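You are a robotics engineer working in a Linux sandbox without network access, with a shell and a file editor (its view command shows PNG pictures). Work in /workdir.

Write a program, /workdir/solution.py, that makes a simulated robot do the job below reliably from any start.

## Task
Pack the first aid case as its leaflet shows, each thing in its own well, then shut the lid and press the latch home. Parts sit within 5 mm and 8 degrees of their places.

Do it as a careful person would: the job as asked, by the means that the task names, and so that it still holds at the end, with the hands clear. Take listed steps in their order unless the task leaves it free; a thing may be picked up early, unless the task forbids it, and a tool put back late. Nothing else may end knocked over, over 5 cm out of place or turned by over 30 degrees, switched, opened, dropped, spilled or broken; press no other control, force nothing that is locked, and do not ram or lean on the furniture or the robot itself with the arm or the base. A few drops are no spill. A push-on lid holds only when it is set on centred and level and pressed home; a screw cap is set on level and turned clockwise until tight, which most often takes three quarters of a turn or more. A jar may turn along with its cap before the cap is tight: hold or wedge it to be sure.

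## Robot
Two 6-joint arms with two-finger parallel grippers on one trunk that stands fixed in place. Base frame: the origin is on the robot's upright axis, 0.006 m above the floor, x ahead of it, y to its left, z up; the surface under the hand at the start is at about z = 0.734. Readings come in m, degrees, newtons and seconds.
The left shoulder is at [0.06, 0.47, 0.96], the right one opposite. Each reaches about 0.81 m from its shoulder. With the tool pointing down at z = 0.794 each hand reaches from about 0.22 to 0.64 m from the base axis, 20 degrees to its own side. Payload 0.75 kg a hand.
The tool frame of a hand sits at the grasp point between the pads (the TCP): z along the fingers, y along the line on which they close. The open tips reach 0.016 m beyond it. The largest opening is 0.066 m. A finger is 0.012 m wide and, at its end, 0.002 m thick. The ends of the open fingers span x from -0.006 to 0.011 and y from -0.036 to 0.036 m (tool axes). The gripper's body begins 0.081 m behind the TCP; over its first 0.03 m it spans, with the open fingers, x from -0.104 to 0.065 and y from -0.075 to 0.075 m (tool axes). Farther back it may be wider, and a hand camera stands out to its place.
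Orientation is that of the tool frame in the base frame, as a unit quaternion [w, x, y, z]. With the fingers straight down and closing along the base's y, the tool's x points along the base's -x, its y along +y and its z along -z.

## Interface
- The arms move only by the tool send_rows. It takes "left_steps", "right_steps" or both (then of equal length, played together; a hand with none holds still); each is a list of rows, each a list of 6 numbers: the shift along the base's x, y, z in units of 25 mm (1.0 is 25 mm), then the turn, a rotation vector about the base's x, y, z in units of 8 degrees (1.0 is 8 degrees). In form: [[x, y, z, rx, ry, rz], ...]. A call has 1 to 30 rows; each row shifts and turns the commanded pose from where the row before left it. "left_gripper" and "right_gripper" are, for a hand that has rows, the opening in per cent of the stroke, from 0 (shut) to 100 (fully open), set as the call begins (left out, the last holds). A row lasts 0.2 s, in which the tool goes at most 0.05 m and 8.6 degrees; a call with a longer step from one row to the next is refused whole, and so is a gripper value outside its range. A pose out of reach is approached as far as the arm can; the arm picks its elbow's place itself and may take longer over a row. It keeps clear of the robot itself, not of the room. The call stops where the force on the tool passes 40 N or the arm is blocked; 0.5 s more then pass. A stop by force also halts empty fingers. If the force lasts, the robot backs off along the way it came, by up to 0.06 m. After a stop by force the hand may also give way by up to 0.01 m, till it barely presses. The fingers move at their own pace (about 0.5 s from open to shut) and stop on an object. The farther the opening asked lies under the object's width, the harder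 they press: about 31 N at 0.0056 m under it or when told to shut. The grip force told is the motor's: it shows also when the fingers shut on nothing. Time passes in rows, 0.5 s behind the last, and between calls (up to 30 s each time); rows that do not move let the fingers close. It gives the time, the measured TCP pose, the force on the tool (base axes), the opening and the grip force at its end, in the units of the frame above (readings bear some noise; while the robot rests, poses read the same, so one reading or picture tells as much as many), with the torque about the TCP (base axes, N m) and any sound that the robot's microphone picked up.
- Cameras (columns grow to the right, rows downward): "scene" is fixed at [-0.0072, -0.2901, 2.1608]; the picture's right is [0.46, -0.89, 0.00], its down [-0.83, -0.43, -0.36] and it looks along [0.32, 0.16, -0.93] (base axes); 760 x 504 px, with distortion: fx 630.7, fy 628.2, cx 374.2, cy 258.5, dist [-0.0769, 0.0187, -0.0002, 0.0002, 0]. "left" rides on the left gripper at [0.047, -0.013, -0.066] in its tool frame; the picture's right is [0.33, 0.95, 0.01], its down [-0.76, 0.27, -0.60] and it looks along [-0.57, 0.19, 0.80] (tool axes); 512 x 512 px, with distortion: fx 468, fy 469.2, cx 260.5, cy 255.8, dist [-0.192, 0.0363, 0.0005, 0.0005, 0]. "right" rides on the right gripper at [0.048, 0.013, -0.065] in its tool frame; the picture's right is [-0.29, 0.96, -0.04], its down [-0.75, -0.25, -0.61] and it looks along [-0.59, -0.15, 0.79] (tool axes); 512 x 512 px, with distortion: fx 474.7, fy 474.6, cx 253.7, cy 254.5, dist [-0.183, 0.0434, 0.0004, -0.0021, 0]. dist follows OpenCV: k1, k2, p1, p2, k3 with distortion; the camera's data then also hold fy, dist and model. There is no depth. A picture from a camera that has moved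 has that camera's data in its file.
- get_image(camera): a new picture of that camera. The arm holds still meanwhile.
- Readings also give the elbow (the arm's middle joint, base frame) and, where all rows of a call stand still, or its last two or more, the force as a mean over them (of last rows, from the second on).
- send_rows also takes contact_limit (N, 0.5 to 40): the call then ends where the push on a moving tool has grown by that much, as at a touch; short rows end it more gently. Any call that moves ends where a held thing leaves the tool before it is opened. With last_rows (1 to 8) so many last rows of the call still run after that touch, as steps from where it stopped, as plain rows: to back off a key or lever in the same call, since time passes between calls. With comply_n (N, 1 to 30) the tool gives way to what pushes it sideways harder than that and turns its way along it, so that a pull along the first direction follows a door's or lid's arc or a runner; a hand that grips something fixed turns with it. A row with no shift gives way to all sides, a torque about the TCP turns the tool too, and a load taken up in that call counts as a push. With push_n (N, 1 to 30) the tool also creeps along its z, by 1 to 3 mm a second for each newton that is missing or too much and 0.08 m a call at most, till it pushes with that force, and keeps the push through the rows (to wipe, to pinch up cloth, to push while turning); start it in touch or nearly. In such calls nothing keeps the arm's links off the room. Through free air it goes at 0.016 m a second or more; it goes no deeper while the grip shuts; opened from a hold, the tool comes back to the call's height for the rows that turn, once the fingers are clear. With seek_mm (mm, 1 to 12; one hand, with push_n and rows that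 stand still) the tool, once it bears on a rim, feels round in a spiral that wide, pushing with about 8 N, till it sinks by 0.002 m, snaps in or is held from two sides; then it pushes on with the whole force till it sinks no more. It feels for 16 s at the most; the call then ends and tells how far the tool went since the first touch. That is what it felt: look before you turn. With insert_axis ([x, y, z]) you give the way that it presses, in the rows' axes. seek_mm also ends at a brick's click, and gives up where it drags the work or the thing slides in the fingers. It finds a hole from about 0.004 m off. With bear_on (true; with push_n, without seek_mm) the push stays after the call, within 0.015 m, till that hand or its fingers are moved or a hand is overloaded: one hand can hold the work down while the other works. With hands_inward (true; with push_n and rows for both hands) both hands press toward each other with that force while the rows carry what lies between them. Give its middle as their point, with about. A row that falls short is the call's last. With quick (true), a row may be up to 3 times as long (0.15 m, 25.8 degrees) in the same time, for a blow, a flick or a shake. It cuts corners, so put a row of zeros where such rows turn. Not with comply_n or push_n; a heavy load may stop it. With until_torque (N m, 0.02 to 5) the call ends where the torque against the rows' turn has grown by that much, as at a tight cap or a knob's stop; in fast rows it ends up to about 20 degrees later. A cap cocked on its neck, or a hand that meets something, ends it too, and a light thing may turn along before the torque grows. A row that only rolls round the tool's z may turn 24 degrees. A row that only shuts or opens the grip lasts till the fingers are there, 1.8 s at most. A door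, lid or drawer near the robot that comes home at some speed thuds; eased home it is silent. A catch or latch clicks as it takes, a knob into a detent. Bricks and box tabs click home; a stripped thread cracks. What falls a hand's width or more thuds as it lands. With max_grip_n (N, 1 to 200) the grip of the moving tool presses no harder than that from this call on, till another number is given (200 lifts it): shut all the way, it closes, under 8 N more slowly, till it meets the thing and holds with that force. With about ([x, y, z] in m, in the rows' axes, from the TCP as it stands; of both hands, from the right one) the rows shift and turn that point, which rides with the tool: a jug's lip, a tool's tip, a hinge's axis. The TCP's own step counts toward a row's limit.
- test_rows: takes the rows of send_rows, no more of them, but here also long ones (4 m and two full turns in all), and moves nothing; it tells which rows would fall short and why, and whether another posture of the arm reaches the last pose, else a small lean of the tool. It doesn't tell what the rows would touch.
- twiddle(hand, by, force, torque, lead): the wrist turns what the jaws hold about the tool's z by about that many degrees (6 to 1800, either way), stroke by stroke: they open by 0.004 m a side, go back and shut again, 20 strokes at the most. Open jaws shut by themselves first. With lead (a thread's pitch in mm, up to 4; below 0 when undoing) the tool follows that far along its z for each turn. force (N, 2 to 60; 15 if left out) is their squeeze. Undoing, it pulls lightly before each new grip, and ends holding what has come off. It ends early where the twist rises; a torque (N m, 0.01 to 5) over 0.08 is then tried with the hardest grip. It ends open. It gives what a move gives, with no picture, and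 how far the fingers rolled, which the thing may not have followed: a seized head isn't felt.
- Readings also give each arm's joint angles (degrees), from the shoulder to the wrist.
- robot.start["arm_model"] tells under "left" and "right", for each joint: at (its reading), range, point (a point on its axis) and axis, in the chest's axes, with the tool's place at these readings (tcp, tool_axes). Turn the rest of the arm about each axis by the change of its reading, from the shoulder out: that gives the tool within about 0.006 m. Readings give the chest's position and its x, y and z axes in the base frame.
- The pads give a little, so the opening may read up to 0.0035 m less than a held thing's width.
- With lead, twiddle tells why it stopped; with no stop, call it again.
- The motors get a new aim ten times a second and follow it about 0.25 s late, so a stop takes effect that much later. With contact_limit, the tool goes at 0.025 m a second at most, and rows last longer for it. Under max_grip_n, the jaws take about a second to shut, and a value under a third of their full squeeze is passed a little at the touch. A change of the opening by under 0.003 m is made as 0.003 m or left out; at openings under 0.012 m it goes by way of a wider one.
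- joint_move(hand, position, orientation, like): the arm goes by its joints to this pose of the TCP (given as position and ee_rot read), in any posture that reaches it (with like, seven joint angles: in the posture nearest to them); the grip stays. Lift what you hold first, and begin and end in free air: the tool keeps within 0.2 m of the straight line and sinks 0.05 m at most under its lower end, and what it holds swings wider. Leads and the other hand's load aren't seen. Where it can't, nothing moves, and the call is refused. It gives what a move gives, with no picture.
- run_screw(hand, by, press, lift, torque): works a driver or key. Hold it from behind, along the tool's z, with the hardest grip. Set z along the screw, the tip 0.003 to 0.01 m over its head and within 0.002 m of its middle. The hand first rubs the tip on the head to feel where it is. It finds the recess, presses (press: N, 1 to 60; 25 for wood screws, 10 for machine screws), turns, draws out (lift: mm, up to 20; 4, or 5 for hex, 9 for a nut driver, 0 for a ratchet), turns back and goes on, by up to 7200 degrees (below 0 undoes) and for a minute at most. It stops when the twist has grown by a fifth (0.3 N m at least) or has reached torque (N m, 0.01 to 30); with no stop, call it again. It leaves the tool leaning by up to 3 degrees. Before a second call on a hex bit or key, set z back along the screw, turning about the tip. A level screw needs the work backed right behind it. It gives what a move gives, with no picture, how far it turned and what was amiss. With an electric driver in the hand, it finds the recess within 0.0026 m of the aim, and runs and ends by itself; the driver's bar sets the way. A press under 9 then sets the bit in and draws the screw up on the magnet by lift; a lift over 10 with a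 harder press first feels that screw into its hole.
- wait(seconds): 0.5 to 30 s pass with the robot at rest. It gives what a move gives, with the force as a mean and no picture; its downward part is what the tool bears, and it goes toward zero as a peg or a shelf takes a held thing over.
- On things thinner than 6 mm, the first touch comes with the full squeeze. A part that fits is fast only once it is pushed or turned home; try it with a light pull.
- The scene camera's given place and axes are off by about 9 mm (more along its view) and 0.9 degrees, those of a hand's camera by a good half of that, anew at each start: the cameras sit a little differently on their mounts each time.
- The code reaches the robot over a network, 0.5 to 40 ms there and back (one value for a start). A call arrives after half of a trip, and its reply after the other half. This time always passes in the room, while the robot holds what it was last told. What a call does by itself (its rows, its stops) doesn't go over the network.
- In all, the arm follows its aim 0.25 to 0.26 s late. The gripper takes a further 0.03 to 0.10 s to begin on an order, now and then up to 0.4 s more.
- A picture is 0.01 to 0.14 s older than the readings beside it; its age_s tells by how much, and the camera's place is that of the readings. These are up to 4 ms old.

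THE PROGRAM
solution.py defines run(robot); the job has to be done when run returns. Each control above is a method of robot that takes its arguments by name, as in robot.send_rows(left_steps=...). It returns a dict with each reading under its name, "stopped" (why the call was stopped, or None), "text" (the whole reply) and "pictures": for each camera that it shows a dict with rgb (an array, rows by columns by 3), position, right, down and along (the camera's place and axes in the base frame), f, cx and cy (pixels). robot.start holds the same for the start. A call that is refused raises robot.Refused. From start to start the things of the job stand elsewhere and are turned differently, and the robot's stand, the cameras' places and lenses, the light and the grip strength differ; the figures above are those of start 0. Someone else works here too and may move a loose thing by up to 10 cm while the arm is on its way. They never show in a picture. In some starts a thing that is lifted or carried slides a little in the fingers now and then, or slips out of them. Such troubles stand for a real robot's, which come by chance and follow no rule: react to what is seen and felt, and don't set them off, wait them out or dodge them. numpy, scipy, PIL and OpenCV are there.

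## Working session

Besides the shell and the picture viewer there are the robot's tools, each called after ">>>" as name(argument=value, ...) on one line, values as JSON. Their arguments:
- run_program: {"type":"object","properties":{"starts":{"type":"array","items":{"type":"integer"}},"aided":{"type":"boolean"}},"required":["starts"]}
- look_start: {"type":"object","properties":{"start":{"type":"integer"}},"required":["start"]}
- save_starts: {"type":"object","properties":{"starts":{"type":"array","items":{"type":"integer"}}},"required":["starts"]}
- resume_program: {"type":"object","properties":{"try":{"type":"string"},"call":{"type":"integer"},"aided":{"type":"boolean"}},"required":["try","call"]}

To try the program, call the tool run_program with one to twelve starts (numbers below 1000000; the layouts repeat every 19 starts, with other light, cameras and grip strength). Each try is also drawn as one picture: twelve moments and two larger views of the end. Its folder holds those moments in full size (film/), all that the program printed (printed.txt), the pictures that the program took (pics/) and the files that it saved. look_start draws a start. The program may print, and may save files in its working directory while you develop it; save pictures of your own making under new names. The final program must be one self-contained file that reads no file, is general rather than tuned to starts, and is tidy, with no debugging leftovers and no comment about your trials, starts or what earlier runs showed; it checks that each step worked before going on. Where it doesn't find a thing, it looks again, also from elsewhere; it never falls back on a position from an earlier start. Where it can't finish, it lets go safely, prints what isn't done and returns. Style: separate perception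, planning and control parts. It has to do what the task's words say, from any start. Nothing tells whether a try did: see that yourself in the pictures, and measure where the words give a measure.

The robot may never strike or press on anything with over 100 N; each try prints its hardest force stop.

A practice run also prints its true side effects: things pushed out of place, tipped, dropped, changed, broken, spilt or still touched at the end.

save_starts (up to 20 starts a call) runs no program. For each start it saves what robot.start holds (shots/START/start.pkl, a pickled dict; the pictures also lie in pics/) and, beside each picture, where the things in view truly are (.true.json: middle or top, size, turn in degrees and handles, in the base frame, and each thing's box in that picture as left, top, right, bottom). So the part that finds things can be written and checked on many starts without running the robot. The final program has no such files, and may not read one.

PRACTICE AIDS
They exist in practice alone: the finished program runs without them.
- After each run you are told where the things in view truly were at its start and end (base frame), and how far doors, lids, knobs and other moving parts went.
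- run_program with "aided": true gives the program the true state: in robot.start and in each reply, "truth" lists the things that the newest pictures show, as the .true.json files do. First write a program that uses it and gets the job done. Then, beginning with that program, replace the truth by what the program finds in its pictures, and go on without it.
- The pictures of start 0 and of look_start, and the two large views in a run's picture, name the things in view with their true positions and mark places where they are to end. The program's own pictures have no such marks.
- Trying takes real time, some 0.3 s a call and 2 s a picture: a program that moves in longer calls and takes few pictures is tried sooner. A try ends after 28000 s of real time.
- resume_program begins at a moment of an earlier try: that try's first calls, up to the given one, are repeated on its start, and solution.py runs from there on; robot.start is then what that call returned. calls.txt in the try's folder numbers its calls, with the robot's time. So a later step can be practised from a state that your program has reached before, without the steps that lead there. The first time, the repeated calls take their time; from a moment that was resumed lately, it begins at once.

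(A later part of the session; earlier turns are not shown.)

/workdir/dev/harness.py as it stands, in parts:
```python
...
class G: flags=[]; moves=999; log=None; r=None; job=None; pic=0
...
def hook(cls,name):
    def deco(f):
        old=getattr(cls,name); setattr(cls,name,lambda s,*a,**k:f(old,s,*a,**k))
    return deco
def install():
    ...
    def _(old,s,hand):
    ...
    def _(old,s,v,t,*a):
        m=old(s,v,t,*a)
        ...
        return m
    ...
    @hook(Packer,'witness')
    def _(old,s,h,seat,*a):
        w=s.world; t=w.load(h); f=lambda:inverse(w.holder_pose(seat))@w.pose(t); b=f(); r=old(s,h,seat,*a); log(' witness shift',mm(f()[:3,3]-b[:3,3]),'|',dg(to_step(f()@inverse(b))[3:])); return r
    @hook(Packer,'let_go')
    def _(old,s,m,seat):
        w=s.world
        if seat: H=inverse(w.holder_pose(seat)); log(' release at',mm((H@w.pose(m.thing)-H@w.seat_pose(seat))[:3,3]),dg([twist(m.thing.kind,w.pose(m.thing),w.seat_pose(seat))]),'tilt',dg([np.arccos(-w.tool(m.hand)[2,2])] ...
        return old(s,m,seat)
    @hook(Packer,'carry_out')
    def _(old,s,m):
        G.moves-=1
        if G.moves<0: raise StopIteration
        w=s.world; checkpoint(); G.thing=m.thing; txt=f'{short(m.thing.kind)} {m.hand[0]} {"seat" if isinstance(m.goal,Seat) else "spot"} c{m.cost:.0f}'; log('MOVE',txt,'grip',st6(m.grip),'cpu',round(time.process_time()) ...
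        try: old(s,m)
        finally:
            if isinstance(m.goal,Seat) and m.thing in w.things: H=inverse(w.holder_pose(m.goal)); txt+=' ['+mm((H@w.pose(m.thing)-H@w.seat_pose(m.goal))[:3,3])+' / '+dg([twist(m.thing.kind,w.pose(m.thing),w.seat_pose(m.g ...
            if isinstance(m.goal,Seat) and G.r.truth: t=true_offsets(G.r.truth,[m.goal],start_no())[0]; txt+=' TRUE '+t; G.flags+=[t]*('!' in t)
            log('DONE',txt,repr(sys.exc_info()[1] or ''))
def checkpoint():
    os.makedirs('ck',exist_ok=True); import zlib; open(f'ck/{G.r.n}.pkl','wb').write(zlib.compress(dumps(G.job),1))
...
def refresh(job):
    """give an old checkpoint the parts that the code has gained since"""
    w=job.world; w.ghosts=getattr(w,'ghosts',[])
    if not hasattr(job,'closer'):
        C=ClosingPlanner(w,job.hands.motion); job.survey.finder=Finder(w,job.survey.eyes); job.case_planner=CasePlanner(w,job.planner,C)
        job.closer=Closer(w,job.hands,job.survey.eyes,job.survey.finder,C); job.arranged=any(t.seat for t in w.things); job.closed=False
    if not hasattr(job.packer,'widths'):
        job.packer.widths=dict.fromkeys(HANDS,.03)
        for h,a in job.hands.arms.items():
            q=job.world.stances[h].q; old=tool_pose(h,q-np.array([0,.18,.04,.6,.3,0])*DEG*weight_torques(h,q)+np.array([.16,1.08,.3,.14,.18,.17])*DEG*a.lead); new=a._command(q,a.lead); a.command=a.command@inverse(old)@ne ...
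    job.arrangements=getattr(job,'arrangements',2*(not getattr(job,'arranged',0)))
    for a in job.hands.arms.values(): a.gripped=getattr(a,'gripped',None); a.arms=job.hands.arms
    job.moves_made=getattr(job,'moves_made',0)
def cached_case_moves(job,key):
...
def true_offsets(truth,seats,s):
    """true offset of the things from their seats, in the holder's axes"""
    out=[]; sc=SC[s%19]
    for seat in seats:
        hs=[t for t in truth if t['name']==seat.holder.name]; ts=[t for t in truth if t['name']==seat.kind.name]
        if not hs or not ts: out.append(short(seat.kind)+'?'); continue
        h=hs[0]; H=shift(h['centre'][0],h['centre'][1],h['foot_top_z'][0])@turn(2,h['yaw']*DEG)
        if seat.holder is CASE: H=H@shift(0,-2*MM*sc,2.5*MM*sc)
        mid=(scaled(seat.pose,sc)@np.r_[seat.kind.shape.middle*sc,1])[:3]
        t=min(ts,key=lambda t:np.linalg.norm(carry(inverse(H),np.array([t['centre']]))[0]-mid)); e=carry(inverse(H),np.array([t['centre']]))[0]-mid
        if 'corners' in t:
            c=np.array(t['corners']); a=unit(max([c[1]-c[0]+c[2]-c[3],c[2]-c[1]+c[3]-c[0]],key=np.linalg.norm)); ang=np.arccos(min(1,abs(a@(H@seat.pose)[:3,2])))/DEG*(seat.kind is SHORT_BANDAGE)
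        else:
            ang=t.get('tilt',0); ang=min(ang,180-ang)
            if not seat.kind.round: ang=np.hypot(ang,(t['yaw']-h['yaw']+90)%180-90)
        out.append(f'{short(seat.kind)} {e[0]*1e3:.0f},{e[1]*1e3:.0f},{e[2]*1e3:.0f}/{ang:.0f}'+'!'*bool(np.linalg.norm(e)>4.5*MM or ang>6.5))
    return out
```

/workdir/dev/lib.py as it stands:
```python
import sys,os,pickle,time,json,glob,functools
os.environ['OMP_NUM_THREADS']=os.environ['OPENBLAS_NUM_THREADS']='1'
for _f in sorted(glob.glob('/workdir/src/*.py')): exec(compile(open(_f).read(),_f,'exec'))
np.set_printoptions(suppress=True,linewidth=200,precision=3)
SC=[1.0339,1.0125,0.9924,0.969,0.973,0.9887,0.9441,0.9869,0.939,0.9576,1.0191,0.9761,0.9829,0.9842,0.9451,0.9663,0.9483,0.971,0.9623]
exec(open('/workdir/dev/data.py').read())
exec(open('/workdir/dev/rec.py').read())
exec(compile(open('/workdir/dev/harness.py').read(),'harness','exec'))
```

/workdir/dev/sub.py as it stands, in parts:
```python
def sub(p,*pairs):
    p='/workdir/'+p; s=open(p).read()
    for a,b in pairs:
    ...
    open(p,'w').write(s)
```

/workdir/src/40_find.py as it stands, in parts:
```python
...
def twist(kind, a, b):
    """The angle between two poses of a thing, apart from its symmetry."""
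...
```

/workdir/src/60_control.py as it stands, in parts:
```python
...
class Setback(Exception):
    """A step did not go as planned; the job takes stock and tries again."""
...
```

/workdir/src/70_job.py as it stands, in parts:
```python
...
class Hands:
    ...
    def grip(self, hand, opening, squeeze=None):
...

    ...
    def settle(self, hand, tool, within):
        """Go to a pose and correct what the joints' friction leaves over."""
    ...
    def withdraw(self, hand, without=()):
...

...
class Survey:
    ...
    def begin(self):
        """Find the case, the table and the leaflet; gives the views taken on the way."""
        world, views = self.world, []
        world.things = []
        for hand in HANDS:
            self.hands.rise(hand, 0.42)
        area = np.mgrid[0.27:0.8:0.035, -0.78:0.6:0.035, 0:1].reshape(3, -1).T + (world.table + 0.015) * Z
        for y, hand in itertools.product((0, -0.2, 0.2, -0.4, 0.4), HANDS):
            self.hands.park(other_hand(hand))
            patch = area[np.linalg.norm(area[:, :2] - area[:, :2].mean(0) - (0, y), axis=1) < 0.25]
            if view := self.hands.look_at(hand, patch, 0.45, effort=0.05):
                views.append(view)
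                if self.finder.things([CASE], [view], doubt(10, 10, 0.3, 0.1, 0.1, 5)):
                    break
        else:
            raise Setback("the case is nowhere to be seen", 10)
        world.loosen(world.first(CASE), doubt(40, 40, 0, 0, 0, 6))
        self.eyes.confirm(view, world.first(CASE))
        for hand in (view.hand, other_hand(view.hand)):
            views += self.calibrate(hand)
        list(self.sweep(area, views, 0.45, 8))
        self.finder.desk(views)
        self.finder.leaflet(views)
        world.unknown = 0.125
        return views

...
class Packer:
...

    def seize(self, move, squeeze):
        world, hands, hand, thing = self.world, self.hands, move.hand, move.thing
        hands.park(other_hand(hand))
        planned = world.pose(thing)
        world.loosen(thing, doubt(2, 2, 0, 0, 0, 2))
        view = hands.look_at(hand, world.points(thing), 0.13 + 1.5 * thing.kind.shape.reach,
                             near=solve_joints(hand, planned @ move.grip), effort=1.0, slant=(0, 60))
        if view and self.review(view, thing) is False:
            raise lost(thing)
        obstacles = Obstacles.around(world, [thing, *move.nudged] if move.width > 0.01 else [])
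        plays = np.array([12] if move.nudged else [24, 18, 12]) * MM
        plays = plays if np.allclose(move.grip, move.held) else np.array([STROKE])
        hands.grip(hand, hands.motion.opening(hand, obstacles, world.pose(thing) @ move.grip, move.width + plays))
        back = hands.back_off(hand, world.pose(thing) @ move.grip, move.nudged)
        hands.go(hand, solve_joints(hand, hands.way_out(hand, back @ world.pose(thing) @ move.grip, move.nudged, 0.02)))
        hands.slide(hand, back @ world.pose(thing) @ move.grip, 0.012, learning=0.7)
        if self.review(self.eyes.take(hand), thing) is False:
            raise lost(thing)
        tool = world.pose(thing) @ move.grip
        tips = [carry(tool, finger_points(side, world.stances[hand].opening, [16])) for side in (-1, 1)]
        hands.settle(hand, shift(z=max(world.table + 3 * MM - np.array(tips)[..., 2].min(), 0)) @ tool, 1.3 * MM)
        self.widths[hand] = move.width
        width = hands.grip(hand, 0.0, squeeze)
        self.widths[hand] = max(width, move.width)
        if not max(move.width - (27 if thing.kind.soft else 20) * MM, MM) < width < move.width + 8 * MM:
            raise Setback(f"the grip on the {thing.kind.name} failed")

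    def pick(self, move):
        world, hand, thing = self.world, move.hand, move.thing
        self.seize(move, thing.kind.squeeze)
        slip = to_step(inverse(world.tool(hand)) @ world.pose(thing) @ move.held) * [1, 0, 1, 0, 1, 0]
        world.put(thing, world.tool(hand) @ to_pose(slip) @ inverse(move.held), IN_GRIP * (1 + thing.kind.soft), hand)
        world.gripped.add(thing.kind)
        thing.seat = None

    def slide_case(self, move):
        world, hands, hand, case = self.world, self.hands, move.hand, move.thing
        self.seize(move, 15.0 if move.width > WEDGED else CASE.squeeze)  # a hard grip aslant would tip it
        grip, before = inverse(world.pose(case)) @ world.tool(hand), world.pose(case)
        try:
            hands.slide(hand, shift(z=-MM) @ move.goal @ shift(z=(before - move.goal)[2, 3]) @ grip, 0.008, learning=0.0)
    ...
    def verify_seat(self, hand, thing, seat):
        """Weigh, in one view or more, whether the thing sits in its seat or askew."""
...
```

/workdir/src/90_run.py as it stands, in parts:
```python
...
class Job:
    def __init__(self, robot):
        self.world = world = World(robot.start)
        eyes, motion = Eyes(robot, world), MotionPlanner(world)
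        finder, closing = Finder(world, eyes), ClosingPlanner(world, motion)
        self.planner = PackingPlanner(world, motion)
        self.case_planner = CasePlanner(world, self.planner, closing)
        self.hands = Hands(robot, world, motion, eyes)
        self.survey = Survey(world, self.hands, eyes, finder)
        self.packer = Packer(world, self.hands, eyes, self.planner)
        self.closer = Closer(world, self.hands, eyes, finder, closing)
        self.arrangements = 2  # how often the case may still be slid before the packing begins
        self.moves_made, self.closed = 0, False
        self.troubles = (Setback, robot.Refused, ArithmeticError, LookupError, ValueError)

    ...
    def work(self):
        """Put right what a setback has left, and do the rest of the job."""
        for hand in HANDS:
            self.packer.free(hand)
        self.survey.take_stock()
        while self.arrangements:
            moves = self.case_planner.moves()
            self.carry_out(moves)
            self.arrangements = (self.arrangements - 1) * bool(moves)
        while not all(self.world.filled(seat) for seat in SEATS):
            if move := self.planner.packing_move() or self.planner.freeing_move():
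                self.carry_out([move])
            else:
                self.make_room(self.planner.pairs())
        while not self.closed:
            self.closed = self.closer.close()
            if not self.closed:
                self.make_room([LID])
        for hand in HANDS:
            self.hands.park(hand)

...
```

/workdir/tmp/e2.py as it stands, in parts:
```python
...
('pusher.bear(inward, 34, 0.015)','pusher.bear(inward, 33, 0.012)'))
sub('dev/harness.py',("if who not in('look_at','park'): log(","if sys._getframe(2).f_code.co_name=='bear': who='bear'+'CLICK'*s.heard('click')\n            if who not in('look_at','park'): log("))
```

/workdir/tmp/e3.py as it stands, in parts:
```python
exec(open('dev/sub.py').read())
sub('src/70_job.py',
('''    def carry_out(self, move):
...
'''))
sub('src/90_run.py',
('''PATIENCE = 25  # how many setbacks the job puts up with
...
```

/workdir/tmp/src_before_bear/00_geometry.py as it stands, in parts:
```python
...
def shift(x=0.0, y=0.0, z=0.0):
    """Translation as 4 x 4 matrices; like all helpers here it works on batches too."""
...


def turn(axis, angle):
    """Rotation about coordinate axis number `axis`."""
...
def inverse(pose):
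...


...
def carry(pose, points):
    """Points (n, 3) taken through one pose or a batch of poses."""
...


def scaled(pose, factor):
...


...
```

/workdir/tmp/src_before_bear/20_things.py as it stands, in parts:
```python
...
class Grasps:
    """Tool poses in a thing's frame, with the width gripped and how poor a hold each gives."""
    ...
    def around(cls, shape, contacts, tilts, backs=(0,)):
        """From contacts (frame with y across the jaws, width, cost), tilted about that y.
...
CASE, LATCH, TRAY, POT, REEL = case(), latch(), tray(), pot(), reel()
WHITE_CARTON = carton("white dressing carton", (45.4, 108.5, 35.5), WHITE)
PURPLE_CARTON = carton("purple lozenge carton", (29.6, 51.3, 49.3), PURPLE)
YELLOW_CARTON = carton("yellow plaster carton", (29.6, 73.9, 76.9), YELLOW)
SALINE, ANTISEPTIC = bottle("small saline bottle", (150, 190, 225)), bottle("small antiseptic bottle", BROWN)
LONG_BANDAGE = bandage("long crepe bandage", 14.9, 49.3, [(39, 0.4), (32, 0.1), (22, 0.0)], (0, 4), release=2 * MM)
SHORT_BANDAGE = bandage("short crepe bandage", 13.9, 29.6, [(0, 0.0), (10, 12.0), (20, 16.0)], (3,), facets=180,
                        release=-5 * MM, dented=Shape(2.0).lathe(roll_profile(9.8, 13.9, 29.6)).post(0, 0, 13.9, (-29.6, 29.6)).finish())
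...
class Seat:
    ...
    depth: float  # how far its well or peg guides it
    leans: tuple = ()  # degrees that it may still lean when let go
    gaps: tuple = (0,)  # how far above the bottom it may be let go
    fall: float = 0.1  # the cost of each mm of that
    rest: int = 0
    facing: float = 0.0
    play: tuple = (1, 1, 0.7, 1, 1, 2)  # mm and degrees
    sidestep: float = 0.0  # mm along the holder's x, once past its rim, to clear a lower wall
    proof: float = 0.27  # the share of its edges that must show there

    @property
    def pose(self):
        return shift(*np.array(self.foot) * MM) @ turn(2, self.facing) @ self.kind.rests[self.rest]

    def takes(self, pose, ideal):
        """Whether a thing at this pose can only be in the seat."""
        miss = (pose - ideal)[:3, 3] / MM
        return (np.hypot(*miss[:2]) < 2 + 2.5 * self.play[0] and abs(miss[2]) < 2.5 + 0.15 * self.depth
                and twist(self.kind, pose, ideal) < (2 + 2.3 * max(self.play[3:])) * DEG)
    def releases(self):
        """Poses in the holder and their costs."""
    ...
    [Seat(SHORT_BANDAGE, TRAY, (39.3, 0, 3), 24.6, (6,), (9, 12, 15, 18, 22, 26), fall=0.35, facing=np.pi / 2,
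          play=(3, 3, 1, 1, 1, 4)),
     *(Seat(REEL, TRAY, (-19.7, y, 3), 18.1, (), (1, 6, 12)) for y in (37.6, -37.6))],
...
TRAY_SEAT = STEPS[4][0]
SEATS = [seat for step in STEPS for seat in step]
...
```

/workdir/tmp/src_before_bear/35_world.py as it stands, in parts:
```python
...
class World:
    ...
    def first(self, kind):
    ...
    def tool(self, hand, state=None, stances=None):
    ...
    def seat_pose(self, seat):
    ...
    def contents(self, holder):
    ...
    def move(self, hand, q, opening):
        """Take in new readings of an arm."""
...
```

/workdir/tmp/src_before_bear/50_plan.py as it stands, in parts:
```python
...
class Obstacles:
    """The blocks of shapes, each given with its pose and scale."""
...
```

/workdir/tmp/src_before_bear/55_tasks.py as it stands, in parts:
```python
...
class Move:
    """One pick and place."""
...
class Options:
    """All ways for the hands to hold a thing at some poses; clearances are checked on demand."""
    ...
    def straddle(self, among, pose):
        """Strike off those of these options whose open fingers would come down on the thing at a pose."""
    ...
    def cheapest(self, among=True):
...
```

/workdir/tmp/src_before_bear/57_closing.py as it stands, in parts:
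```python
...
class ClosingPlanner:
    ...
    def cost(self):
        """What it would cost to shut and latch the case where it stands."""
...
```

```bash
cd /workdir && cat > tmp/ends.txt <<'E'
1016;336 -16 788 -81;y 342 -71 785 99;s 384 -108 804;a 311 -119 804;l 335 -32 794;l 384 -25 794;l 287 -38 794;t 322 50 818 -81;h 331 15 820;r 355 72 821;r 284 63 821
1024;396 31 782 66;w 362 -51 758 -114;p 356 8 765 -114;y 421 80 778 66;s 404 138 798;a 475 106 798;l 451 24 788;l 405 44 788;l 360 65 788;t 372 -32 811 66;h 387 5 813;r 331 -35 815;r 398 -65 815
1015;446 3 788 -19;w 365 28 764 161;y 496 -17 784 161;s 550 4 803;a 526 -66 803;o 402 -19 769;l 445 -51 793;l 459 -4 793;l 476 41 793;t 383 21 816 -20;h 416 6 818;r 355 -6 820
1012;444 -39 791 -61;w 397 40 767 -61;y 469 -89 787 119;s 526 -112 807;a 456 -150 807;l 405 -79 797;l 450 -55 798;l 494 -31 797;t 409 21 821 -61;h 427 -11 823;r 367 21 825;r 433 56 825
1011;391 36 791 5;w 302 25 767 -174;p 352 60 774 4;y 447 37 788 -175;s 487 80 807;a 495 6 807;l 412 -15 798;l 404 84 798;l 408 34 797;t 323 26 821 5;h 360 27 823;r 308 -12 825;r 302 60 825
1017;418 26 794 -6;y 476 18 790 174;s 528 51 810;a 518 -29 810;l 430 -31 800;l 441 73 800;l 434 21 800;t 347 30 825 -6;h 387 26 827;r 330 71 828;r 324 -6 828
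E
cat > dev/endcheck.py <<'E'
exec(open('/workdir/dev/lib.py').read())
# lines: start; name x y z [yaw] in mm; ...
N=dict(w=WHITE_CARTON,p=PURPLE_CARTON,o=POT,y=YELLOW_CARTON,l=LONG_BANDAGE,s=SALINE,a=ANTISEPTIC,t=TRAY,h=SHORT_BANDAGE,r=REEL); A={}
for line in sys.stdin:
    s,c,*rest=line.split(';'); sc=SC[int(s)%19]; x,y,z,yaw=map(float,c.split())
    H=shift(x*MM,y*MM,z*MM)@turn(2,yaw*DEG)@shift(0,-2*MM*sc,-45.3*MM*sc); out=s
    for r in rest:
        k,*v=r.split(); v=np.array(v,float); p=carry(inverse(H),v[None,:3]*MM)[0]
        e=min(((p-sc*carry((TRAY_SEAT.pose if seat.holder is TRAY else np.eye(4))@seat.pose,seat.kind.shape.middle[None])[0])/MM for seat in SEATS if seat.kind is N[k]),key=np.linalg.norm)
        A.setdefault(k,[]).append(e)
        out+=f' {k}{np.linalg.norm(e):.1f}'+(f'/{(v[3]-yaw+90)%180-90:.0f}' if len(v)>3 else '')+(f'{e.round(1)}' if np.linalg.norm(e)>3.8 or k in 'th' else '')
    print(out)
if len(sys.argv)>1:
    for k in A: print(k,np.mean(A[k],0).round(1),np.std(A[k],0).round(1),np.min(A[k],0).round(1),np.max(A[k],0).round(1))
E
python3 dev/endcheck.py 1 < tmp/ends.txt; sed -n 1,150p src/20_things.py
```

```text
1016 y0.9/0 s3.1 a2.0 l2.3 l2.1 l2.7 t2.3/0[-1.1 -1.6  1.2] h3.6[-2.8  1.8  1.4] r2.6 r2.3
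1024 w1.3/0 p3.2/0 y1.7/0 s1.0 a1.7 l2.2 l2.2 l2.1 t1.8/0[-0.1 -1.8 -0.2] h1.7[ 1.6 -0.4 -0.1] r2.5 r2.8
1015 w2.5/0 y1.5/0 s1.6 a1.6 o1.2 l3.0 l2.8 l2.6 t1.7/-1[-0.4 -1.6 -0.3] h5.2[-1.3 -5.1 -0. ] r1.7
1012 w1.6/0 y1.5/0 s1.8 a2.7 l2.1 l1.1 l2.3 t1.1/0[-1.   0.5  0.2] h3.3[-3.2  0.7  0.4] r2.8 r2.2
1011 w1.7/1 p2.8/-1 y2.0/0 s2.1 a1.8 l1.1 l1.8 l2.4 t2.6/0[-1.3 -2.1  0.7] h5.1[-2.6 -4.3  0.9] r3.1 r3.7
1017 y1.1/0 s2.8 a2.7 l2.5 l2.6 l2.6 t1.5/0[-0.5 -1.4  0.3] h1.3[-0.4 -1.2  0.4] r1.9 r1.6
y [-0.1 -0.8 -0.9] [0.4 0.6 0.5] [-0.8 -1.9 -1.3] [ 0.4  0.1 -0.2]
s [ 0.1 -1.2 -1.2] [1.  0.9 0.3] [-1.5 -2.9 -1.8] [ 1.1 -0.2 -0.8]
a [-0.2 -0.9 -1.2] [0.7 1.2 0.3] [-1.5 -2.3 -1.8] [ 0.7  1.4 -0.8]
l [ 0.  -1.1 -1.8] [0.8 0.3 0.5] [-2.  -1.6 -2.5] [ 0.9 -0.5 -0.8]
t [-0.7 -1.3  0.3] [0.4 0.8 0.5] [-1.3 -2.1 -0.3] [-0.1  0.5  1.2]
h [-1.4 -1.4  0.5] [1.7 2.5 0.5] [-3.2 -5.1 -0.1] [1.6 1.8 1.4]
r [-0.4 -1.2  1.6] [0.9 1.2 0.5] [-1.9 -3.   0.8] [1.2 1.2 2.3]
w [ 0.1 -0.8 -1.2] [1.  0.3 0.4] [-1.1 -1.3 -1.9] [ 1.5 -0.3 -0.7]
p [-1.4 -2.5 -0.8] [0.3 0.  0. ] [-1.7 -2.5 -0.8] [-1.1 -2.5 -0.8]
o [-0.1 -0.8 -1. ] [0. 0. 0.] [-0.1 -0.8 -1. ] [-0.1 -0.8 -1. ]
@dataclass
class Grasps:
    """Tool poses in a thing's frame, with the width gripped and how poor a hold each gives."""
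    poses: np.ndarray
    widths: np.ndarray
    costs: np.ndarray

    @classmethod
    def around(cls, shape, contacts, tilts, backs=(0,)):
        """From contacts (frame with y across the jaws, width, cost), tilted about that y.

        With `backs` the contact comes that much nearer to the fingertips than the pads' middle.
        """
        rows = [(frame @ turn(1, tilt * DEG) @ DOWN @ shift(*-PAD - back * MM * Z), width * MM, cost + 0.08 * back)
                for frame, width, cost in contacts for tilt in tilts for back in backs]
        poses, widths, costs = (np.array(column) for column in zip(*rows))
        points = carry(inverse(poses), shape.edges[::3, :3])
        behind = points[..., 2] < np.where(points[..., 0] > 0.03, -0.05, -0.064)
        clear = ~np.any(behind & (points[..., 0] < 0.07) & (points[..., 0] > -0.03), 1)
        for number in np.flatnonzero(clear):
            tips = [finger_points(side, widths[number] + 8 * MM, np.arange(-24, 17, 4)) for side in (-1, 1)]
            tips = carry(poses[number], np.reshape(tips, (-1, 3)))
            clear[number] = block_distance(tips[:, None] - shape.blocks[:, :3], shape.blocks[:, 3:]).min() > 3 * MM
        return cls(poses[clear], widths[clear], costs[clear])


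@dataclass(eq=False)
class Kind:
    name: str
    shape: Shape
    rests: list = field(default_factory=lambda: [np.eye(4)])  # on a level top, the usual one first
    symmetry: np.ndarray = field(default_factory=lambda: np.eye(4)[None])
    grasps: Grasps = None
    squeeze: float = 20.0
    release: float = 5 * MM  # how far over its width they must open to let it go
    round: bool = False
    soft: bool = False
    cant: float = 0.4  # how far off level the jaws may close on it
    dented: Shape = None  # how it looks once it has been gripped

    @property
    def proof(self):
        """The share of its edges that must show to tell it for sure; white things have nothing else."""
        return {TRAY: 0.55, WHITE_CARTON: 0.45, CASE: 0.5}.get(self, 0.28)


def carton(name, size, colour):
    x, y, z = np.array(size) / 2
    shape = Shape(2.0).box((-x, x), (-y, y), (-z, z), colour).finish()
    contacts = []
    for facing, width, length in ((turn(2, np.pi / 2), 2 * x, y), (np.eye(4), 2 * y, x)):
        for along in np.linspace(10 - length, length - 10, 1 + 2 * int(length / 18)) if width < 55 else ():
            for depth, cost in ((2, 1.0), (7, 0.3), (14, 0.0)):
                contacts.append((facing @ shift(along * MM, 0, (z - depth) * MM), width,
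                                 cost + (along / 40) ** 2 + (width > 48)))
    rests = [shift(z=z * MM), shift(z=x * MM) @ turn(1, np.pi / 2), shift(z=y * MM) @ turn(0, np.pi / 2)]
    return Kind(name, shape, rests, turn(2, np.array([0, np.pi])),
                Grasps.around(shape, contacts, np.arange(-70, 71, 5)), squeeze=8.0)


def cylinder(name, profile, posts, holds, backs=(0,), lies=False, either_end=False, facets=10, **traits):
    """A round thing; `posts` enclose it, `holds` are heights to grip at, with width and cost.

    It may be put down rolled by a multiple of `facets` degrees.
    """
    shape = Shape(2.0).lathe(profile)
    for radius, heights in posts:
        shape.post(0, 0, radius, heights)
    shape.finish()
    rests = [shift(z=shape.half[2]), shift(z=(posts[0][0] - 1.2 * lies) * MM) @ turn(1, np.pi / 2)]
    symmetry = turn(2, np.arange(0, 360, facets) * DEG)
    if either_end:
        symmetry = np.concatenate([symmetry, DOWN @ symmetry])
    contacts = [(shift(z=height * MM) @ turn(2, roll * DEG), width, cost)
                for height, width, cost in holds for roll in range(0, facets, 10)]
    return Kind(name, shape, rests[::-1] if lies else rests, symmetry,
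                Grasps.around(shape, contacts, np.arange(-112.5, 113, 7.5), backs), round=True, **traits)


def bottle(name, colour):
    profile = [(0, -58.6, colour, 0), (21.9, -58.6, colour, 1), (22, -29.9, colour, 0), (22.5, -29.9, GREY, 1),
               (22.5, 16, GREY, 1), (22, 16, colour, 0), (22, 20, colour, 0), (18.9, 33, colour, 0),
               (12.2, 40.5, colour, 0), (12, 42, colour, 0), (14.2, 42, WHITE, 1), (14.2, 57, WHITE, 0),
               (13.1, 58.8, WHITE, 1), (0, 58.8, WHITE, 0)]
    return cylinder(name, profile, [(22.2, (-58.6, 30)), (14.2, (30, 58.6))], [(50, 28.4, 0.0), (5, 44.4, 1.0)])


def roll_profile(waist, radius, half):
    upper = [(waist + 0.8, 13.8, WHITE, 1), (waist, 13.8, BEIGE, 0), (radius, half - 2.1, BEIGE, 0),
             (radius - 2.1, half, BEIGE, 1), (0, half, BEIGE, 0)]
    return [(r, -z, BEIGE, sharp) for r, z, _, sharp in upper[::-1]] + upper


def bandage(name, radius, half, holds, backs, **traits):
    return cylinder(name, roll_profile(radius, radius, half), [(radius, (-half, half))],
                    [(height, 2 * radius, cost) for height, cost in holds],
                    backs, lies=True, either_end=True, soft=True, squeeze=2.0, **traits)


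def pot():
    profile = [(0, -22.2, RED, 0), (20.5, -22.2, RED, 1), (20.5, -11.1, RED, 0), (21, -11.1, GREY, 1),
               (21, 8, GREY, 1), (21.1, 20.6, RED, 0), (19.9, 22.1, RED, 1), (0, 22.1, RED, 0)]
    return cylinder("red balm pot", profile, [(20.7, (-22.2, 22.2))], [(20, 41.4, 0.8), (15, 41.4, 0.0), (5, 41.4, 0.2)])


def reel():
    profile = [(9.3, -12.3, RED, 0), (10.0, -13.3, RED, 1), (19.2, -13.3, RED, 1), (19.2, -11.7, RED, 0), (19.2, 11.7, GREY, 0),
               (19.2, 13.3, RED, 1), (10.0, 13.3, RED, 1), (9.3, 12.3, RED, 0), (9.3, -12.3, GREY, 0)]
    return cylinder("plaster tape reel", profile, [(19.2, (-13.3, 13.3))], [(9, 38.4, 0.3), (4, 38.4, 0.0)], (0, 5), either_end=True)


def tray():
    shape = Shape().tub(59.6, 76.9, 27.6, 3, LILAC).box((19.1, 21.5), (-74.4, 74.4), (3, 27.6), LILAC)
    shape.box((-57.1, 19.1), (-1.2, 1.2), (3, 25.6), LILAC)
    peg = [(7.9, 3, LILAC, 1), (7.9, 17.2, LILAC, 1), (4.9, 21.1, LILAC, 1), (0, 21.1, LILAC, 0)]
    for side in (-1, 1):
        shape.box((21.5, 57.1), (35.1 * side - 1.2, 35.1 * side + 1.2), (3, 23.6), LILAC)
        shape.lathe(peg, -19.7, 37.6 * side).post(-19.7, 37.6 * side, 7.9, (3, 21.1))
    contacts = [(shift(x * MM, 0, 19 * MM), WALL, abs(x) / 15) for x in (0, -12, -24)]
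    contacts += [(shift(20.3 * MM, y * MM, 19 * MM) @ turn(2, np.pi / 2), WALL, 1.5) for y in (-18, 18)]
    contacts += [(frame @ turn(2, np.pi), width, cost) for frame, width, cost in contacts]
    return Kind("lift out tray", shape.finish(), squeeze=200.0,
                grasps=Grasps.around(shape, contacts, np.arange(-55, 56, 5)))


def case():
    shape = Shape().tub(133, 81.1, RIM, FLOOR, WHITE).box((-7.75, -5.1), (-78.7, 78.7), (FLOOR, 76.1), WHITE)
    for ys in ((-78.7, -73.9), (73.9, 78.7)):
        shape.faces((-130, -7.8), ys, (58.7, LEDGE), WHITE)
        shape.block((-130, -7.8), ys, (58.7, LEDGE)).outline((-130, -7.8), ys, LEDGE)
    wells = [(16.75, y, 20, 20, 47.7, BEIGE) for y in (-51.35, 0, 51.35)]
    wells += [(57.3, 0, 19.5, 41.7, 37.6, YELLOW), (-36.6, 32.6, 19.45, 30.3, 18.7, PURPLE),
              (-91.8, 0, 27.35, 58.9, 18.7, GREY)]
    for x, y, a, b, top, colour in wells:
        shape.walls((x - a, x + a), (y - b, y + b), (FLOOR, top), 3.2, colour)
        shape.frame((x - a, x + a), (y - b, y + b), (FLOOR, top))
        for z in (FLOOR, top - 1.6):
            shape.outline((x - a + 3.2, x + a - 3.2), (y - b + 3.2, y + b - 3.2), z)
    rings = [(103.75, 39.5, 26.3, 42.7, BLUE), (103.75, -39.5, 26.3, 42.7, BROWN), (-36.6, -34.6, 25, 18.7, RED)]
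    for x, y, r, top, colour in rings:
        profile = [(r, FLOOR, colour, 1), (r, top, colour, 1), (r - 1.5, top, colour, 0),
                   (r - 2.9, top - 2, colour, 1), (r - 2.9, FLOOR, colour, 1)]
        shape.lathe(profile, x, y).post(x, y, r, (FLOOR, top), 2.9)
    contacts = [(shift(-6.4 * MM, y * MM, 66 * MM) @ turn(2, np.pi / 2), abs(y) / 50) for y in (-40, 0, 40)]
    contacts += [(shift(x * MM, -79.9 * MM, 85 * MM), 1 + abs(x) / 80) for x in (-105, -80, -40, 20, 60, 105)]
    contacts += [(shift(x * MM, y * MM, (82 + abs(y) / 15) * MM) @ turn(2, np.pi / 2), 2.0)
                 for x in (-131.8, 131.8) for y in (-45, -20, 0, 25, 50)]
    contacts = [(frame @ turn(0, cant * DEG) @ turn(2, flip), WALL + 0.3 * abs(cant) + (cant / 11) ** 2, cost + 0.1 * abs(cant))
                for frame, cost in contacts for flip in (0, np.pi) for cant in range(-42, 43, 14)]
    return Kind("first aid case", shape.finish(), [shift(z=2.5 * MM)], squeeze=200.0, cant=0.7,
```

```bash
cd /workdir && for d in runs/04[458]_*; do awk -v d=${d#runs/} '/MOVE short . seat/{g=$0; on=1} on&&/release at/{r=$0} on&&/ grip /{gr=gr" "$6} /DONE short . seat/{on=0; print d,substr(r,1,70),"|",gr,"|",$6,$7,$8,$10; gr=""}' $d/log.txt; done | sed -E 's/ +/ /g' | cut -c1-150
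```

```text
044_start205 [565] release at -0.5 1.2 10.0 1.1 tilt 3.7 | c8 51.1 12.1 22.2 33.1 65.9 | c8 [2.3 1.5 /
044_start206 | c10 52.2 11.1 | c10 [-5.6 3.8 /
044_start206 | c10 44.0 11.1 | c10 [-0.4 0.3 /
044_start206 [652] release at -0.2 -0.4 11.8 1.4 tilt 6.0 | c10 44.0 11.5 21.5 28.1 65.9 | c10 [1.9 0.8 /
044_start208 [452] release at -0.9 -1.4 17.5 0.2 tilt 8.1 | c15 39.0 12.3 24.3 36.2 66.0 | c15 [0.7 -3.0 /
044_start213 [661] release at -0.6 -0.6 14.4 0.9 tilt 4.3 | c8 50.7 12.2 22.2 29.2 65.9 | c8 [1.8 2.4 /
044_start218 [584] release at 0.6 1.1 27.5 1.1 tilt 44.7 | c18 65.7 12.5 16.0 36.9 65.7 | c18 [-0.0 0.0 /
045_start226 [607] release at 1.3 0.2 13.3 1.0 tilt 1.1 | c8 51.1 11.9 22.0 36.7 65.9 | c8 [3.7 0.2 /
045_start233 [513] release at -1.5 -1.3 17.3 4.0 tilt 17.3 | c15 39.4 12.9 22.8 37.7 66.0 | c15 [-1.7 0.2 /
045_start236 [466] release at -0.7 1.2 6.8 1.4 tilt 3.9 | c9 49.9 11.3 21.5 36.3 65.9 | c9 [-3.6 -1.4 /
045_start237 [540] release at 1.7 -0.1 20.5 0.4 tilt 45.0 | c18 65.7 11.4 24.3 36.3 66.0 | c18 [-0.5 1.9 /
045_start242 [515] release at 1.2 -0.2 22.8 0.3 tilt 2.7 | c9 50.4 11.8 24.8 36.7 65.7 | c9 [0.9 -0.2 /
045_start244 [571] release at -0.9 1.5 20.8 0.8 tilt 2.2 | c9 44.1 11.5 28.3 36.3 65.9 | c9 [-3.2 1.0 /
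048_start1011 [550] release at -0.9 -1.1 9.1 0.6 tilt 3.0 | c8 44.8 12.3 21.9 26.2 65.9 | c8 [-1.9 -2.1 /
048_start1012 [569] release at -0.9 0.3 21.0 5.5 tilt 8.2 | c11 45.5 12.6 22.6 29.6 65.5 | c11 [-2.1 0.6 /
048_start1015 [494] release at 0.5 -1.7 23.3 1.0 tilt 6.5 | c9 49.5 11.0 24.0 36.1 66.0 | c9 [-0.3 -3.5 /
048_start1016 [562] release at 0.4 -2.3 16.7 2.3 tilt 32.2 | c9 45.0 12.1 28.1 36.1 66.0 | c9 [-1.7 3.6 /
048_start1017 [547] release at 0.7 -0.1 12.8 3.2 tilt 16.9 | c7 51.8 12.6 23.4 38.5 65.5 | c7 [-0.9 0.6 /
048_start1024 [592] release at -0.4 1.3 13.4 4.5 tilt 6.0 | c8 50.7 12.8 21.8 32.6 65.6 | c8 [2.5 1.6 /
```

```bash
cd /workdir && sed -n 1,262p src/55_tasks.py
```

```text
PICK_PLAY = 12 * MM  # how much wider than a thing the jaws open around it
CASE_SPAN = 0.13  # from the case's middle to where it bears on the table
WEDGED = 5 * MM  # a wall that keeps the jaws farther apart than this stands aslant between them
SET_DOWN, SKEWED, SLIDE, HOPELESS = 4.0, 7.0, 7.0, 30.0  # costs, against about 1 for an easy hold


@dataclass
class Move:
    """One pick and place."""
    thing: Thing
    hand: str
    grip: np.ndarray  # the tool's pose in the thing's frame
    held: np.ndarray  # the same once the jaws have squared the thing up
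    width: float
    goal: object  # a seat, or a pose on the table
    cost: float
    nudged: tuple = ()  # neighbours that the fingers may push aside


def risk(cost):
    """One hard move is worse than several fairly easy ones."""
    return cost + cost ** 2 / 12


def tool_choices(kind, grasps, poses):
    """Pose number, grasp number, tool pose and awkwardness of every hold that points downward."""
    frames = poses[:, None] @ kind.symmetry
    rise, cant = (frames[..., 2, :3] @ grasps.poses[:, :3, axis].T for axis in (2, 1))
    index = pose, twin, grasp = np.nonzero((rise < -0.15) & (np.abs(cant) < kind.cant))
    return pose, grasp, frames[pose, twin] @ grasps.poses[grasp], 10 * cant[index] ** 2 + 1 + rise[index]


class Options:
    """All ways for the hands to hold a thing at some poses; clearances are checked on demand."""

    def __init__(self, motion, obstacles, kind, grasps, hands, poses, costs, plays):
        self.motion, self.obstacles, self.kind, self.poses = motion, obstacles, kind, poses
        pose, grasp, tool, cost = tool_choices(kind, grasps, poses)
        parts = []
        for hand in hands:
            wrist = tool[:, :3, 3] - WRIST * tool[:, :3, 2]
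            k = np.flatnonzero(np.linalg.norm(wrist - SHOULDER[hand], axis=1) < 0.605)
            q, raised = solve_joints(hand, tool[k]), solve_joints(hand, shift(z=0.045) @ tool[k])
            glance = np.arccos(-tool[k, 2, :3] @ motion.world.mount(hand)[:3, 2])
            total = (np.maximum(motion.strain(hand, q), motion.strain(hand, raised)) + 0.8 * glance ** 2
                     + cost[k] + costs[pose[k]] + grasps.costs[grasp[k]] / 2)
            good = np.isfinite(total) & (np.abs(raised - q).max(1) < 40 * DEG)
            parts.append((k[good], np.full(good.sum(), HANDS.index(hand)), q[good], total[good]))
        k, self.hand, self.q, self.cost = (np.concatenate(column) for column in zip(*parts))
        self.pose, self.tool, self.width = pose[k], tool[k], grasps.widths[grasp[k]]
        self.hold, self.holds = 2 * grasp[k] + self.hand, 2 * len(grasps.poses)
        self.opening = np.minimum(self.width + plays[self.pose], STROKE)
        self.checked = np.zeros(len(k), bool)

    def check(self, ranking, count=300):
        """Add the cost of clearance to the best-ranked options that lack it."""
        waiting = np.flatnonzero(~self.checked & np.isfinite(ranking))
        picks = waiting[np.argsort(ranking[waiting])[:count + self.checked.sum() // 4]]
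        for hand, opening in set(zip(self.hand[picks], self.opening[picks])):
            part = picks[(self.hand[picks] == hand) & (self.opening[picks] == opening)]
            body = Body(self.motion.world, HANDS[hand], opening)
            self.cost[part] += tightness(self.obstacles.clearance(body, self.q[part]))
        self.checked[picks] = True

    def straddle(self, among, pose):
        """Strike off those of these options whose open fingers would come down on the thing at a pose."""
        tips = np.reshape([finger_points(side, STROKE, np.arange(-40, 17, 8)) for side in (-1, 1)], (-1, 3))
        tips, blocks = carry(inverse(pose) @ self.tool[among], tips), self.kind.shape.blocks
        gap = block_distance(tips[:, :, None] - blocks[:, :3], blocks[:, 3:]).min((1, 2), initial=1)
        self.cost[among] += np.where(gap > 5 * MM, 0, np.inf)

    def usable(self, k):
        """Is there a way out with the thing? If not, the option is struck off."""
        world = self.motion.world
        load = carry(inverse(self.tool[k]) @ self.poses[self.pose[k]], thin_out(self.kind.shape.skin, 150) * world.scale)
        if self.motion.way_out(Body(world, HANDS[self.hand[k]], self.width[k], load), self.obstacles, self.tool[k]) is None:
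            self.cost[k] = np.inf
        return np.isfinite(self.cost[k])

    def cheapest(self, among=True):
        for _ in range(60):
            ranking = np.where(among, self.cost, np.inf)
            if not np.isfinite(ranking).any():
                break
            k = ranking.argmin()
            if not self.checked[k]:
                self.check(ranking)
            elif self.usable(k):
                return k
        return None

    def chain(self, starts, goals):
        """First pick, first place and cost of the cheapest moves from one of the starts to a goal."""
        for _ in range(80):
            table = np.full((len(self.poses), self.holds), np.inf)
            np.minimum.at(table, (self.pose, self.hold), self.cost)
            come, come_holding = self._spread(table, starts)
            go, go_holding = self._spread(table, goals)
            picking = come[self.pose] + self.cost + go_holding[self.hold]
            placing = come_holding[self.hold] + self.cost + go[self.pose]
            ranking = np.minimum(picking, placing)
            if not np.isfinite(ranking).any():
                break
            if not self.checked[ranking < ranking.min() + 1e-6].all():
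                self.check(ranking)
                continue
            pick = np.where(starts[self.pose], picking, np.inf).argmin()
            place = np.where((self.hold == self.hold[pick]) & ~starts[self.pose], placing, np.inf).argmin()
            if self.usable(pick) and self.usable(place):
                return pick, place, picking[pick]
        return None

    @staticmethod
    def _spread(table, ends):
        """Least cost between the ends and each pose, and between them and each hold."""
        poses = np.where(ends, 0, np.inf)
        for _ in range(3):
            holds = (poses[:, None] + table).min(0)
            poses = np.minimum(poses, (holds + table).min(1) + SET_DOWN)
        return poses, (poses[:, None] + table).min(0)


class PackingPlanner:
    """Decides which hand takes which thing how, and where it puts it."""

    def __init__(self, world, motion):
        self.world, self.motion = world, motion

    def options(self, kind, obstacles, poses, costs=0.0, plays=PICK_PLAY):
        grasps = Grasps(scaled(kind.grasps.poses, self.world.scale), kind.grasps.widths * self.world.scale, kind.grasps.costs)
        blank = np.zeros(len(poses))
        return Options(self.motion, obstacles, kind, grasps, HANDS, np.array(poses), costs + blank, plays + blank)

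    def releases(self, goal):
        """The poses at which a thing may be let go for a goal, with their costs and plays."""
        if not isinstance(goal, Seat):
            poses = goal.reshape(-1, 4, 4)
            return poses, np.zeros(len(poses)), np.full(len(poses), PICK_PLAY)
        poses, costs = goal.releases()
        return self.world.holder_pose(goal) @ scaled(poses, self.world.scale), costs, np.full(len(costs), goal.kind.release)

    def spots(self, thing, obstacles, rests, margin=0.012):
        """Free poses for a thing on the table, within reach of either hand or of both."""
        world, kind = self.world, thing.kind
        grid = np.mgrid[-0.31:0.2:0.015, -0.55:0.5:0.015, 0:1].reshape(3, -1).T
        places = carry(shift(z=world.table) @ world.desk, grid)
        low, high = (obstacles.room(places + height * Z) for height in (0.02, 0.11))
        low = np.minimum(low, DESK[0] + grid[:, 0] + 0.01) - np.sort(kind.shape.half)[1]
        free = np.where(low > margin, np.minimum(low, 0.06) / 0.06 + np.minimum(high, 0.12) / 0.24, -np.inf)
        spans = [np.linalg.norm((places - SHOULDER[hand])[:, :2], axis=1) for hand in HANDS]
        left, right = (np.maximum(np.abs(span - 0.42) - 0.12, 0) ** 2 / 0.12 ** 2 for span in spans)
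        chosen = []
        for stretch, count in ((left + right, 5), (left + 0.04 * right, 2), (right + 0.04 * left, 2)):
            for _ in range(count):
                chosen.append(places[np.argmax(free - stretch)])
                free[np.linalg.norm(places - chosen[-1], axis=1) < 0.05] = -np.inf
        poses = []
        for rest in rests:
            turns = [0] if kind.round and rest[2, 2] > 0.5 else range(0, 360 if kind is TRAY else 180, 30)
            poses += [shift(*place) @ turn(2, a * DEG) @ scaled(rest, world.scale) for place in chosen for a in turns]
        points = world.points(thing, np.array(poses), 40)
        on_desk = np.all(np.abs(carry(inverse(world.desk), points)[..., :2]) < DESK - 0.015, (1, 2))
        return np.array(poses)[on_desk & (obstacles.room(points).min(1) > margin)]

    def skews(self, thing):
        """Poses into which the closing jaws would turn a thing that they can't meet squarely."""
        kind, here = thing.kind, self.world.pose(thing)
        upright, top = abs(here[2, 2]) > 0.7, shift(z=kind.shape.half[2] - 0.01)
        if kind is TRAY or (kind.round and upright):
            return []
        return [shift(*here[:3, 3]) @ turn(2, spin * DEG) @ scaled(here, 0) @ top @ turn(1, lean * DEG) @ inverse(top)
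                for spin in (0, -25, 25) for lean in (0, -22, 22)[:1 + 2 * upright]][1:]

    def _move(self, thing, skews, stops, goals, seat=None, nudged=()):
        """The first move of the best chain, by way of any stops, to one of the goals."""
        poses, costs, plays = goals
        here = self.world.pose(thing)
        role = np.repeat(range(4), (1, len(skews), len(stops), len(poses)))
        options = self.options(thing.kind, Obstacles.around(self.world, [thing, *nudged]), [here, *skews, *stops, *poses],
                               np.r_[np.where(role == 1, SKEWED, 0)[role < 3], costs],
                               np.r_[np.where(role == 1, STROKE, PICK_PLAY)[role < 3], plays])
        options.straddle(role[options.pose] == 1, here)
        found = options.chain(role < 2, role == 3)
        if found is None:
            return None
        pick, place, cost = found
        start, end = options.pose[[pick, place]]
        return Move(thing, HANDS[options.hand[pick]], *inverse(options.poses[[0, start]]) @ options.tool[pick],
                    options.width[pick], seat if seat and role[end] == 3 else options.poses[end], cost, nudged)

    def towards(self, thing, seat, nudged=()):
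        """The next move that brings a thing nearer to its seat, or None."""
        move = self._move(thing, [], [], self.releases(seat), seat, nudged)
        for rests, enough in ((thing.kind.rests[:1], 12), (thing.kind.rests, HOPELESS))[:2 - thing.kind.soft]:
            if move and move.cost < enough:
                break
            stops = self.spots(thing, Obstacles.around(self.world, [thing]), rests)
            move = self._move(thing, self.skews(thing), stops, self.releases(seat), seat, nudged) or move
        return move

    def aside(self, thing, reserved):
        """A move of a thing to a spot away from the reserved shapes, where it can be taken up again."""
        obstacles = Obstacles.around(self.world, [thing], extra=reserved)
        poses = self.spots(thing, obstacles, thing.kind.rests[:1], 0.033)
        if not len(poses):
            return None
        later, costs = self.options(thing.kind, obstacles, poses), np.full(len(poses), np.inf)
        later.check(later.cost + self.motion.random.uniform(0, 3, len(later.cost)), 3000)
        far = int(self.world.pose(self.world.first(CASE))[1, 3] > 0)
        np.minimum.at(costs, later.pose[later.checked], (later.cost + (later.hand == far))[later.checked])
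        return self._move(thing, self.skews(thing), [], (poses, costs, np.full(len(poses), PICK_PLAY)))

    def pairs(self):
        """The empty seats of the leaflet's first unfinished step, each with the things that fit it."""
        world = self.world
        step = next(step for step in STEPS if not all(world.filled(seat) for seat in step))
        return {seat: [thing for thing in world.all(seat.kind) if not thing.seat] for seat in step if not world.filled(seat)}

    def packing_move(self):
        for seat, things in self.pairs().items():
            moves = [move for thing in things if (move := self.towards(thing, seat))]
            if moves:
                return min(moves, key=lambda move: move.cost)
        return None

    def freeing_move(self):
        """A move that frees a hemmed-in thing from its neighbour, or None."""
        world = self.world
        for seat, things in self.pairs().items():
            for thing in things:
                gaps = {other: np.linalg.norm(world.points(thing)[:, None] - world.points(other), axis=-1).min()
                        for other in world.loose() if other is not thing}
                near = sorted(gaps, key=gaps.get)[:3]
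                for count, other in enumerate(near, 1):
                    move = self.towards(thing, seat, near[:count])
                    if move:
                        reserved = [(HAND, world.pose(thing) @ move.grip, 1)]
                        move = self.aside(other, reserved) or (move if gaps[other] < 0.02 else None)
                    if move:
                        return move
        return None

    def placing(self, thing, width, goal):
        """Where to let go of a held thing, given how it sits in the hand; None if it can't be done."""
        grasp = Grasps(inverse(self.world.in_hand(thing))[None], np.array([width]), np.zeros(1))
        options = Options(self.motion, Obstacles.around(self.world), thing.kind, grasp, [thing.holder], *self.releases(goal))
        k = options.cheapest()
        return None if k is None else options.tool[k] @ self.world.in_hand(thing)


class CasePlanner:
    """Decides whether the case should be slid to where its wells and the things are easier to reach."""

    def __init__(self, world, packing, closing):
        self.world, self.packing, self.closing = world, packing, closing
        self.wrists, self.facing = {}, None

    def _wrists(self, seat):
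        """Places of the wrist in the case's frame from which a seat can be filled, with their costs."""
        if seat not in self.wrists:
            world, grasps = self.world, seat.kind.grasps
            grasps = Grasps(scaled(grasps.poses, world.scale), grasps.widths * world.scale, grasps.costs)
```

```bash
cd /workdir && cat > tmp/e4.py <<'E'
exec(open('dev/sub.py').read())
sub('src/20_things.py',
('''    proof: float = 0.27  # the share of its edges that must show there
''','''    proof: float = 0.27  # the share of its edges that must show there
    ends: float = 0.0  # where the well is a loose fit: the height at which fingertips can centre it by its ends
'''),
('play=(3, 3, 1, 1, 1, 4)),','play=(3, 3, 1, 1, 1, 4), ends=24.3),'))
sub('src/55_tasks.py',
('''    def placing(self, thing, width, goal):
''','''    def centring_move(self, thing):
        """A move that takes a thing by its ends if it lies too far from the middle of its well, or None."""
        world, seat, kind = self.world, thing.seat, thing.kind
        here, ideal = world.pose(thing), world.seat_pose(seat)
        if not seat.ends or (np.linalg.norm((here - ideal)[:2, 3]) < 2.7 * MM and twist(kind, here, ideal) < 4.5 * DEG):
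            return None
        tilts = np.arange(-55, 56, 5) * DEG
        tips = shift(*np.array(seat.foot[:2]) * MM, (seat.ends + 5 * np.abs(np.sin(tilts))) * MM) @ turn(1, tilts) @ DOWN
        holds, width = scaled(inverse(seat.pose) @ tips, world.scale) @ shift(*-TIP), 2 * kind.shape.half[2] * world.scale
        grasps = Grasps(holds, np.full(len(holds), width), 4 * tilts ** 2)
        options = Options(self.motion, Obstacles.around(world, [thing, thing.holder]), kind, grasps, HANDS, *self.releases(ideal))
        if (k := options.cheapest()) is None:
            return None
        hold = inverse(ideal) @ options.tool[k]
        return Move(thing, HANDS[options.hand[k]], hold, hold, width, seat, options.cost[k])

    def placing(self, thing, width, goal):
'''))
sub('src/70_job.py',
('''    def seize(self, move, squeeze):
''','''    def straddle(self, move):
        """Bring the open jaws around a thing, looking at it from afar and once more from close by."""
'''),
('''        self.widths[hand] = move.width
        width = hands.grip(hand, 0.0, squeeze)
        self.widths[hand] = max(width, move.width)
        if not max(move.width - (27 if thing.kind.soft else 20) * MM, MM) < width < move.width + 8 * MM:
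            raise Setback(f"the grip on the {thing.kind.name} failed")
''','''        self.widths[hand] = move.width

    def seize(self, move, squeeze):
        self.straddle(move)
        width, kind = self.hands.grip(move.hand, 0.0, squeeze), move.thing.kind
        self.widths[move.hand] = max(width, move.width)
        if not max(move.width - (27 if kind.soft else 20) * MM, MM) < width < move.width + 8 * MM:
            raise Setback(f"the grip on the {kind.name} failed")

    def centre(self, move):
        """Pinch a thing lightly in its well and shift it to the middle."""
        world, hands, hand, thing, seat = self.world, self.hands, move.hand, move.thing, move.goal
        self.straddle(move)
        hands.grip(hand, move.width - 5 * MM, thing.kind.squeeze)
        hands.settle(hand, shift(z=MM) @ world.seat_pose(seat) @ move.held, 0.7 * MM)
        hands.grip(hand, STROKE)
        hands.withdraw(hand)
        self.verify_seat(hand, thing, seat)
'''),
('''        world, views = self.world, []
        ideal = scaled(seat.pose, world.scale)
''','''        world, views = self.world, []
        ideal, thing.seat = scaled(seat.pose, world.scale), None
'''))
sub('src/90_run.py',
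('''        self.moves_made, self.closed''','''        self.centrings = 3  # how often things may still be centred before the lid is shut
        self.moves_made, self.closed'''),
('''        while not self.closed:
''','''        for thing in self.world.contents(self.world.first(CASE)):
            while self.centrings and (move := self.planner.centring_move(thing)):
                self.centrings -= 1
                self.packer.centre(move)
        self.centrings = 0
        while not self.closed:
'''))
sub('dev/harness.py',("job.moves_made=getattr(job,'moves_made',0)","job.moves_made=getattr(job,'moves_made',0); job.centrings=getattr(job,'centrings',3)"),
("    @hook(Packer,'carry_out')\n    def _(old,s,m):","    def carry(old,s,m):"),
("def checkpoint():","    hook(Packer,'carry_out')(carry); hook(Packer,'centre')(carry)\ndef checkpoint():"),
("H=H@shift(0,-2*MM*sc,2.5*MM*sc)","H=H@shift(0,-3*MM*sc,2.5*MM*sc)"))
sub('dev/endcheck.py',('-2*MM*sc,-45.3','-3.1*MM*sc,-45.8'))
E
python3 tmp/e4.py; grep -n "def contents" -A5 src/35_world.py; grep -n "def filled" -A3 src/35_world.py; for s in 1015 1011 1016; do grep "MOVE reel" runs/048_start$s/log.txt | tail -1 | cut -c1-40; done
```

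```text
149:    def contents(self, holder):
150-        direct = [thing for thing in self.things if thing.holder is holder]
151-        return direct + [inner for thing in direct for inner in self.contents(thing)]
152-
153-    def load(self, hand):
154-        return next((thing for thing in self.things if thing.holder == hand), None)
143:    def filled(self, seat):
144-        return any(thing.seat is seat for thing in self.things)
145-
146-    def loose(self):
[530] MOVE reel r seat c2 grip (-0.9 -4.
[587] MOVE reel r seat c1 grip (4.8 -1.7
[598] MOVE reel r seat c2 grip (4.7 -1.7
```

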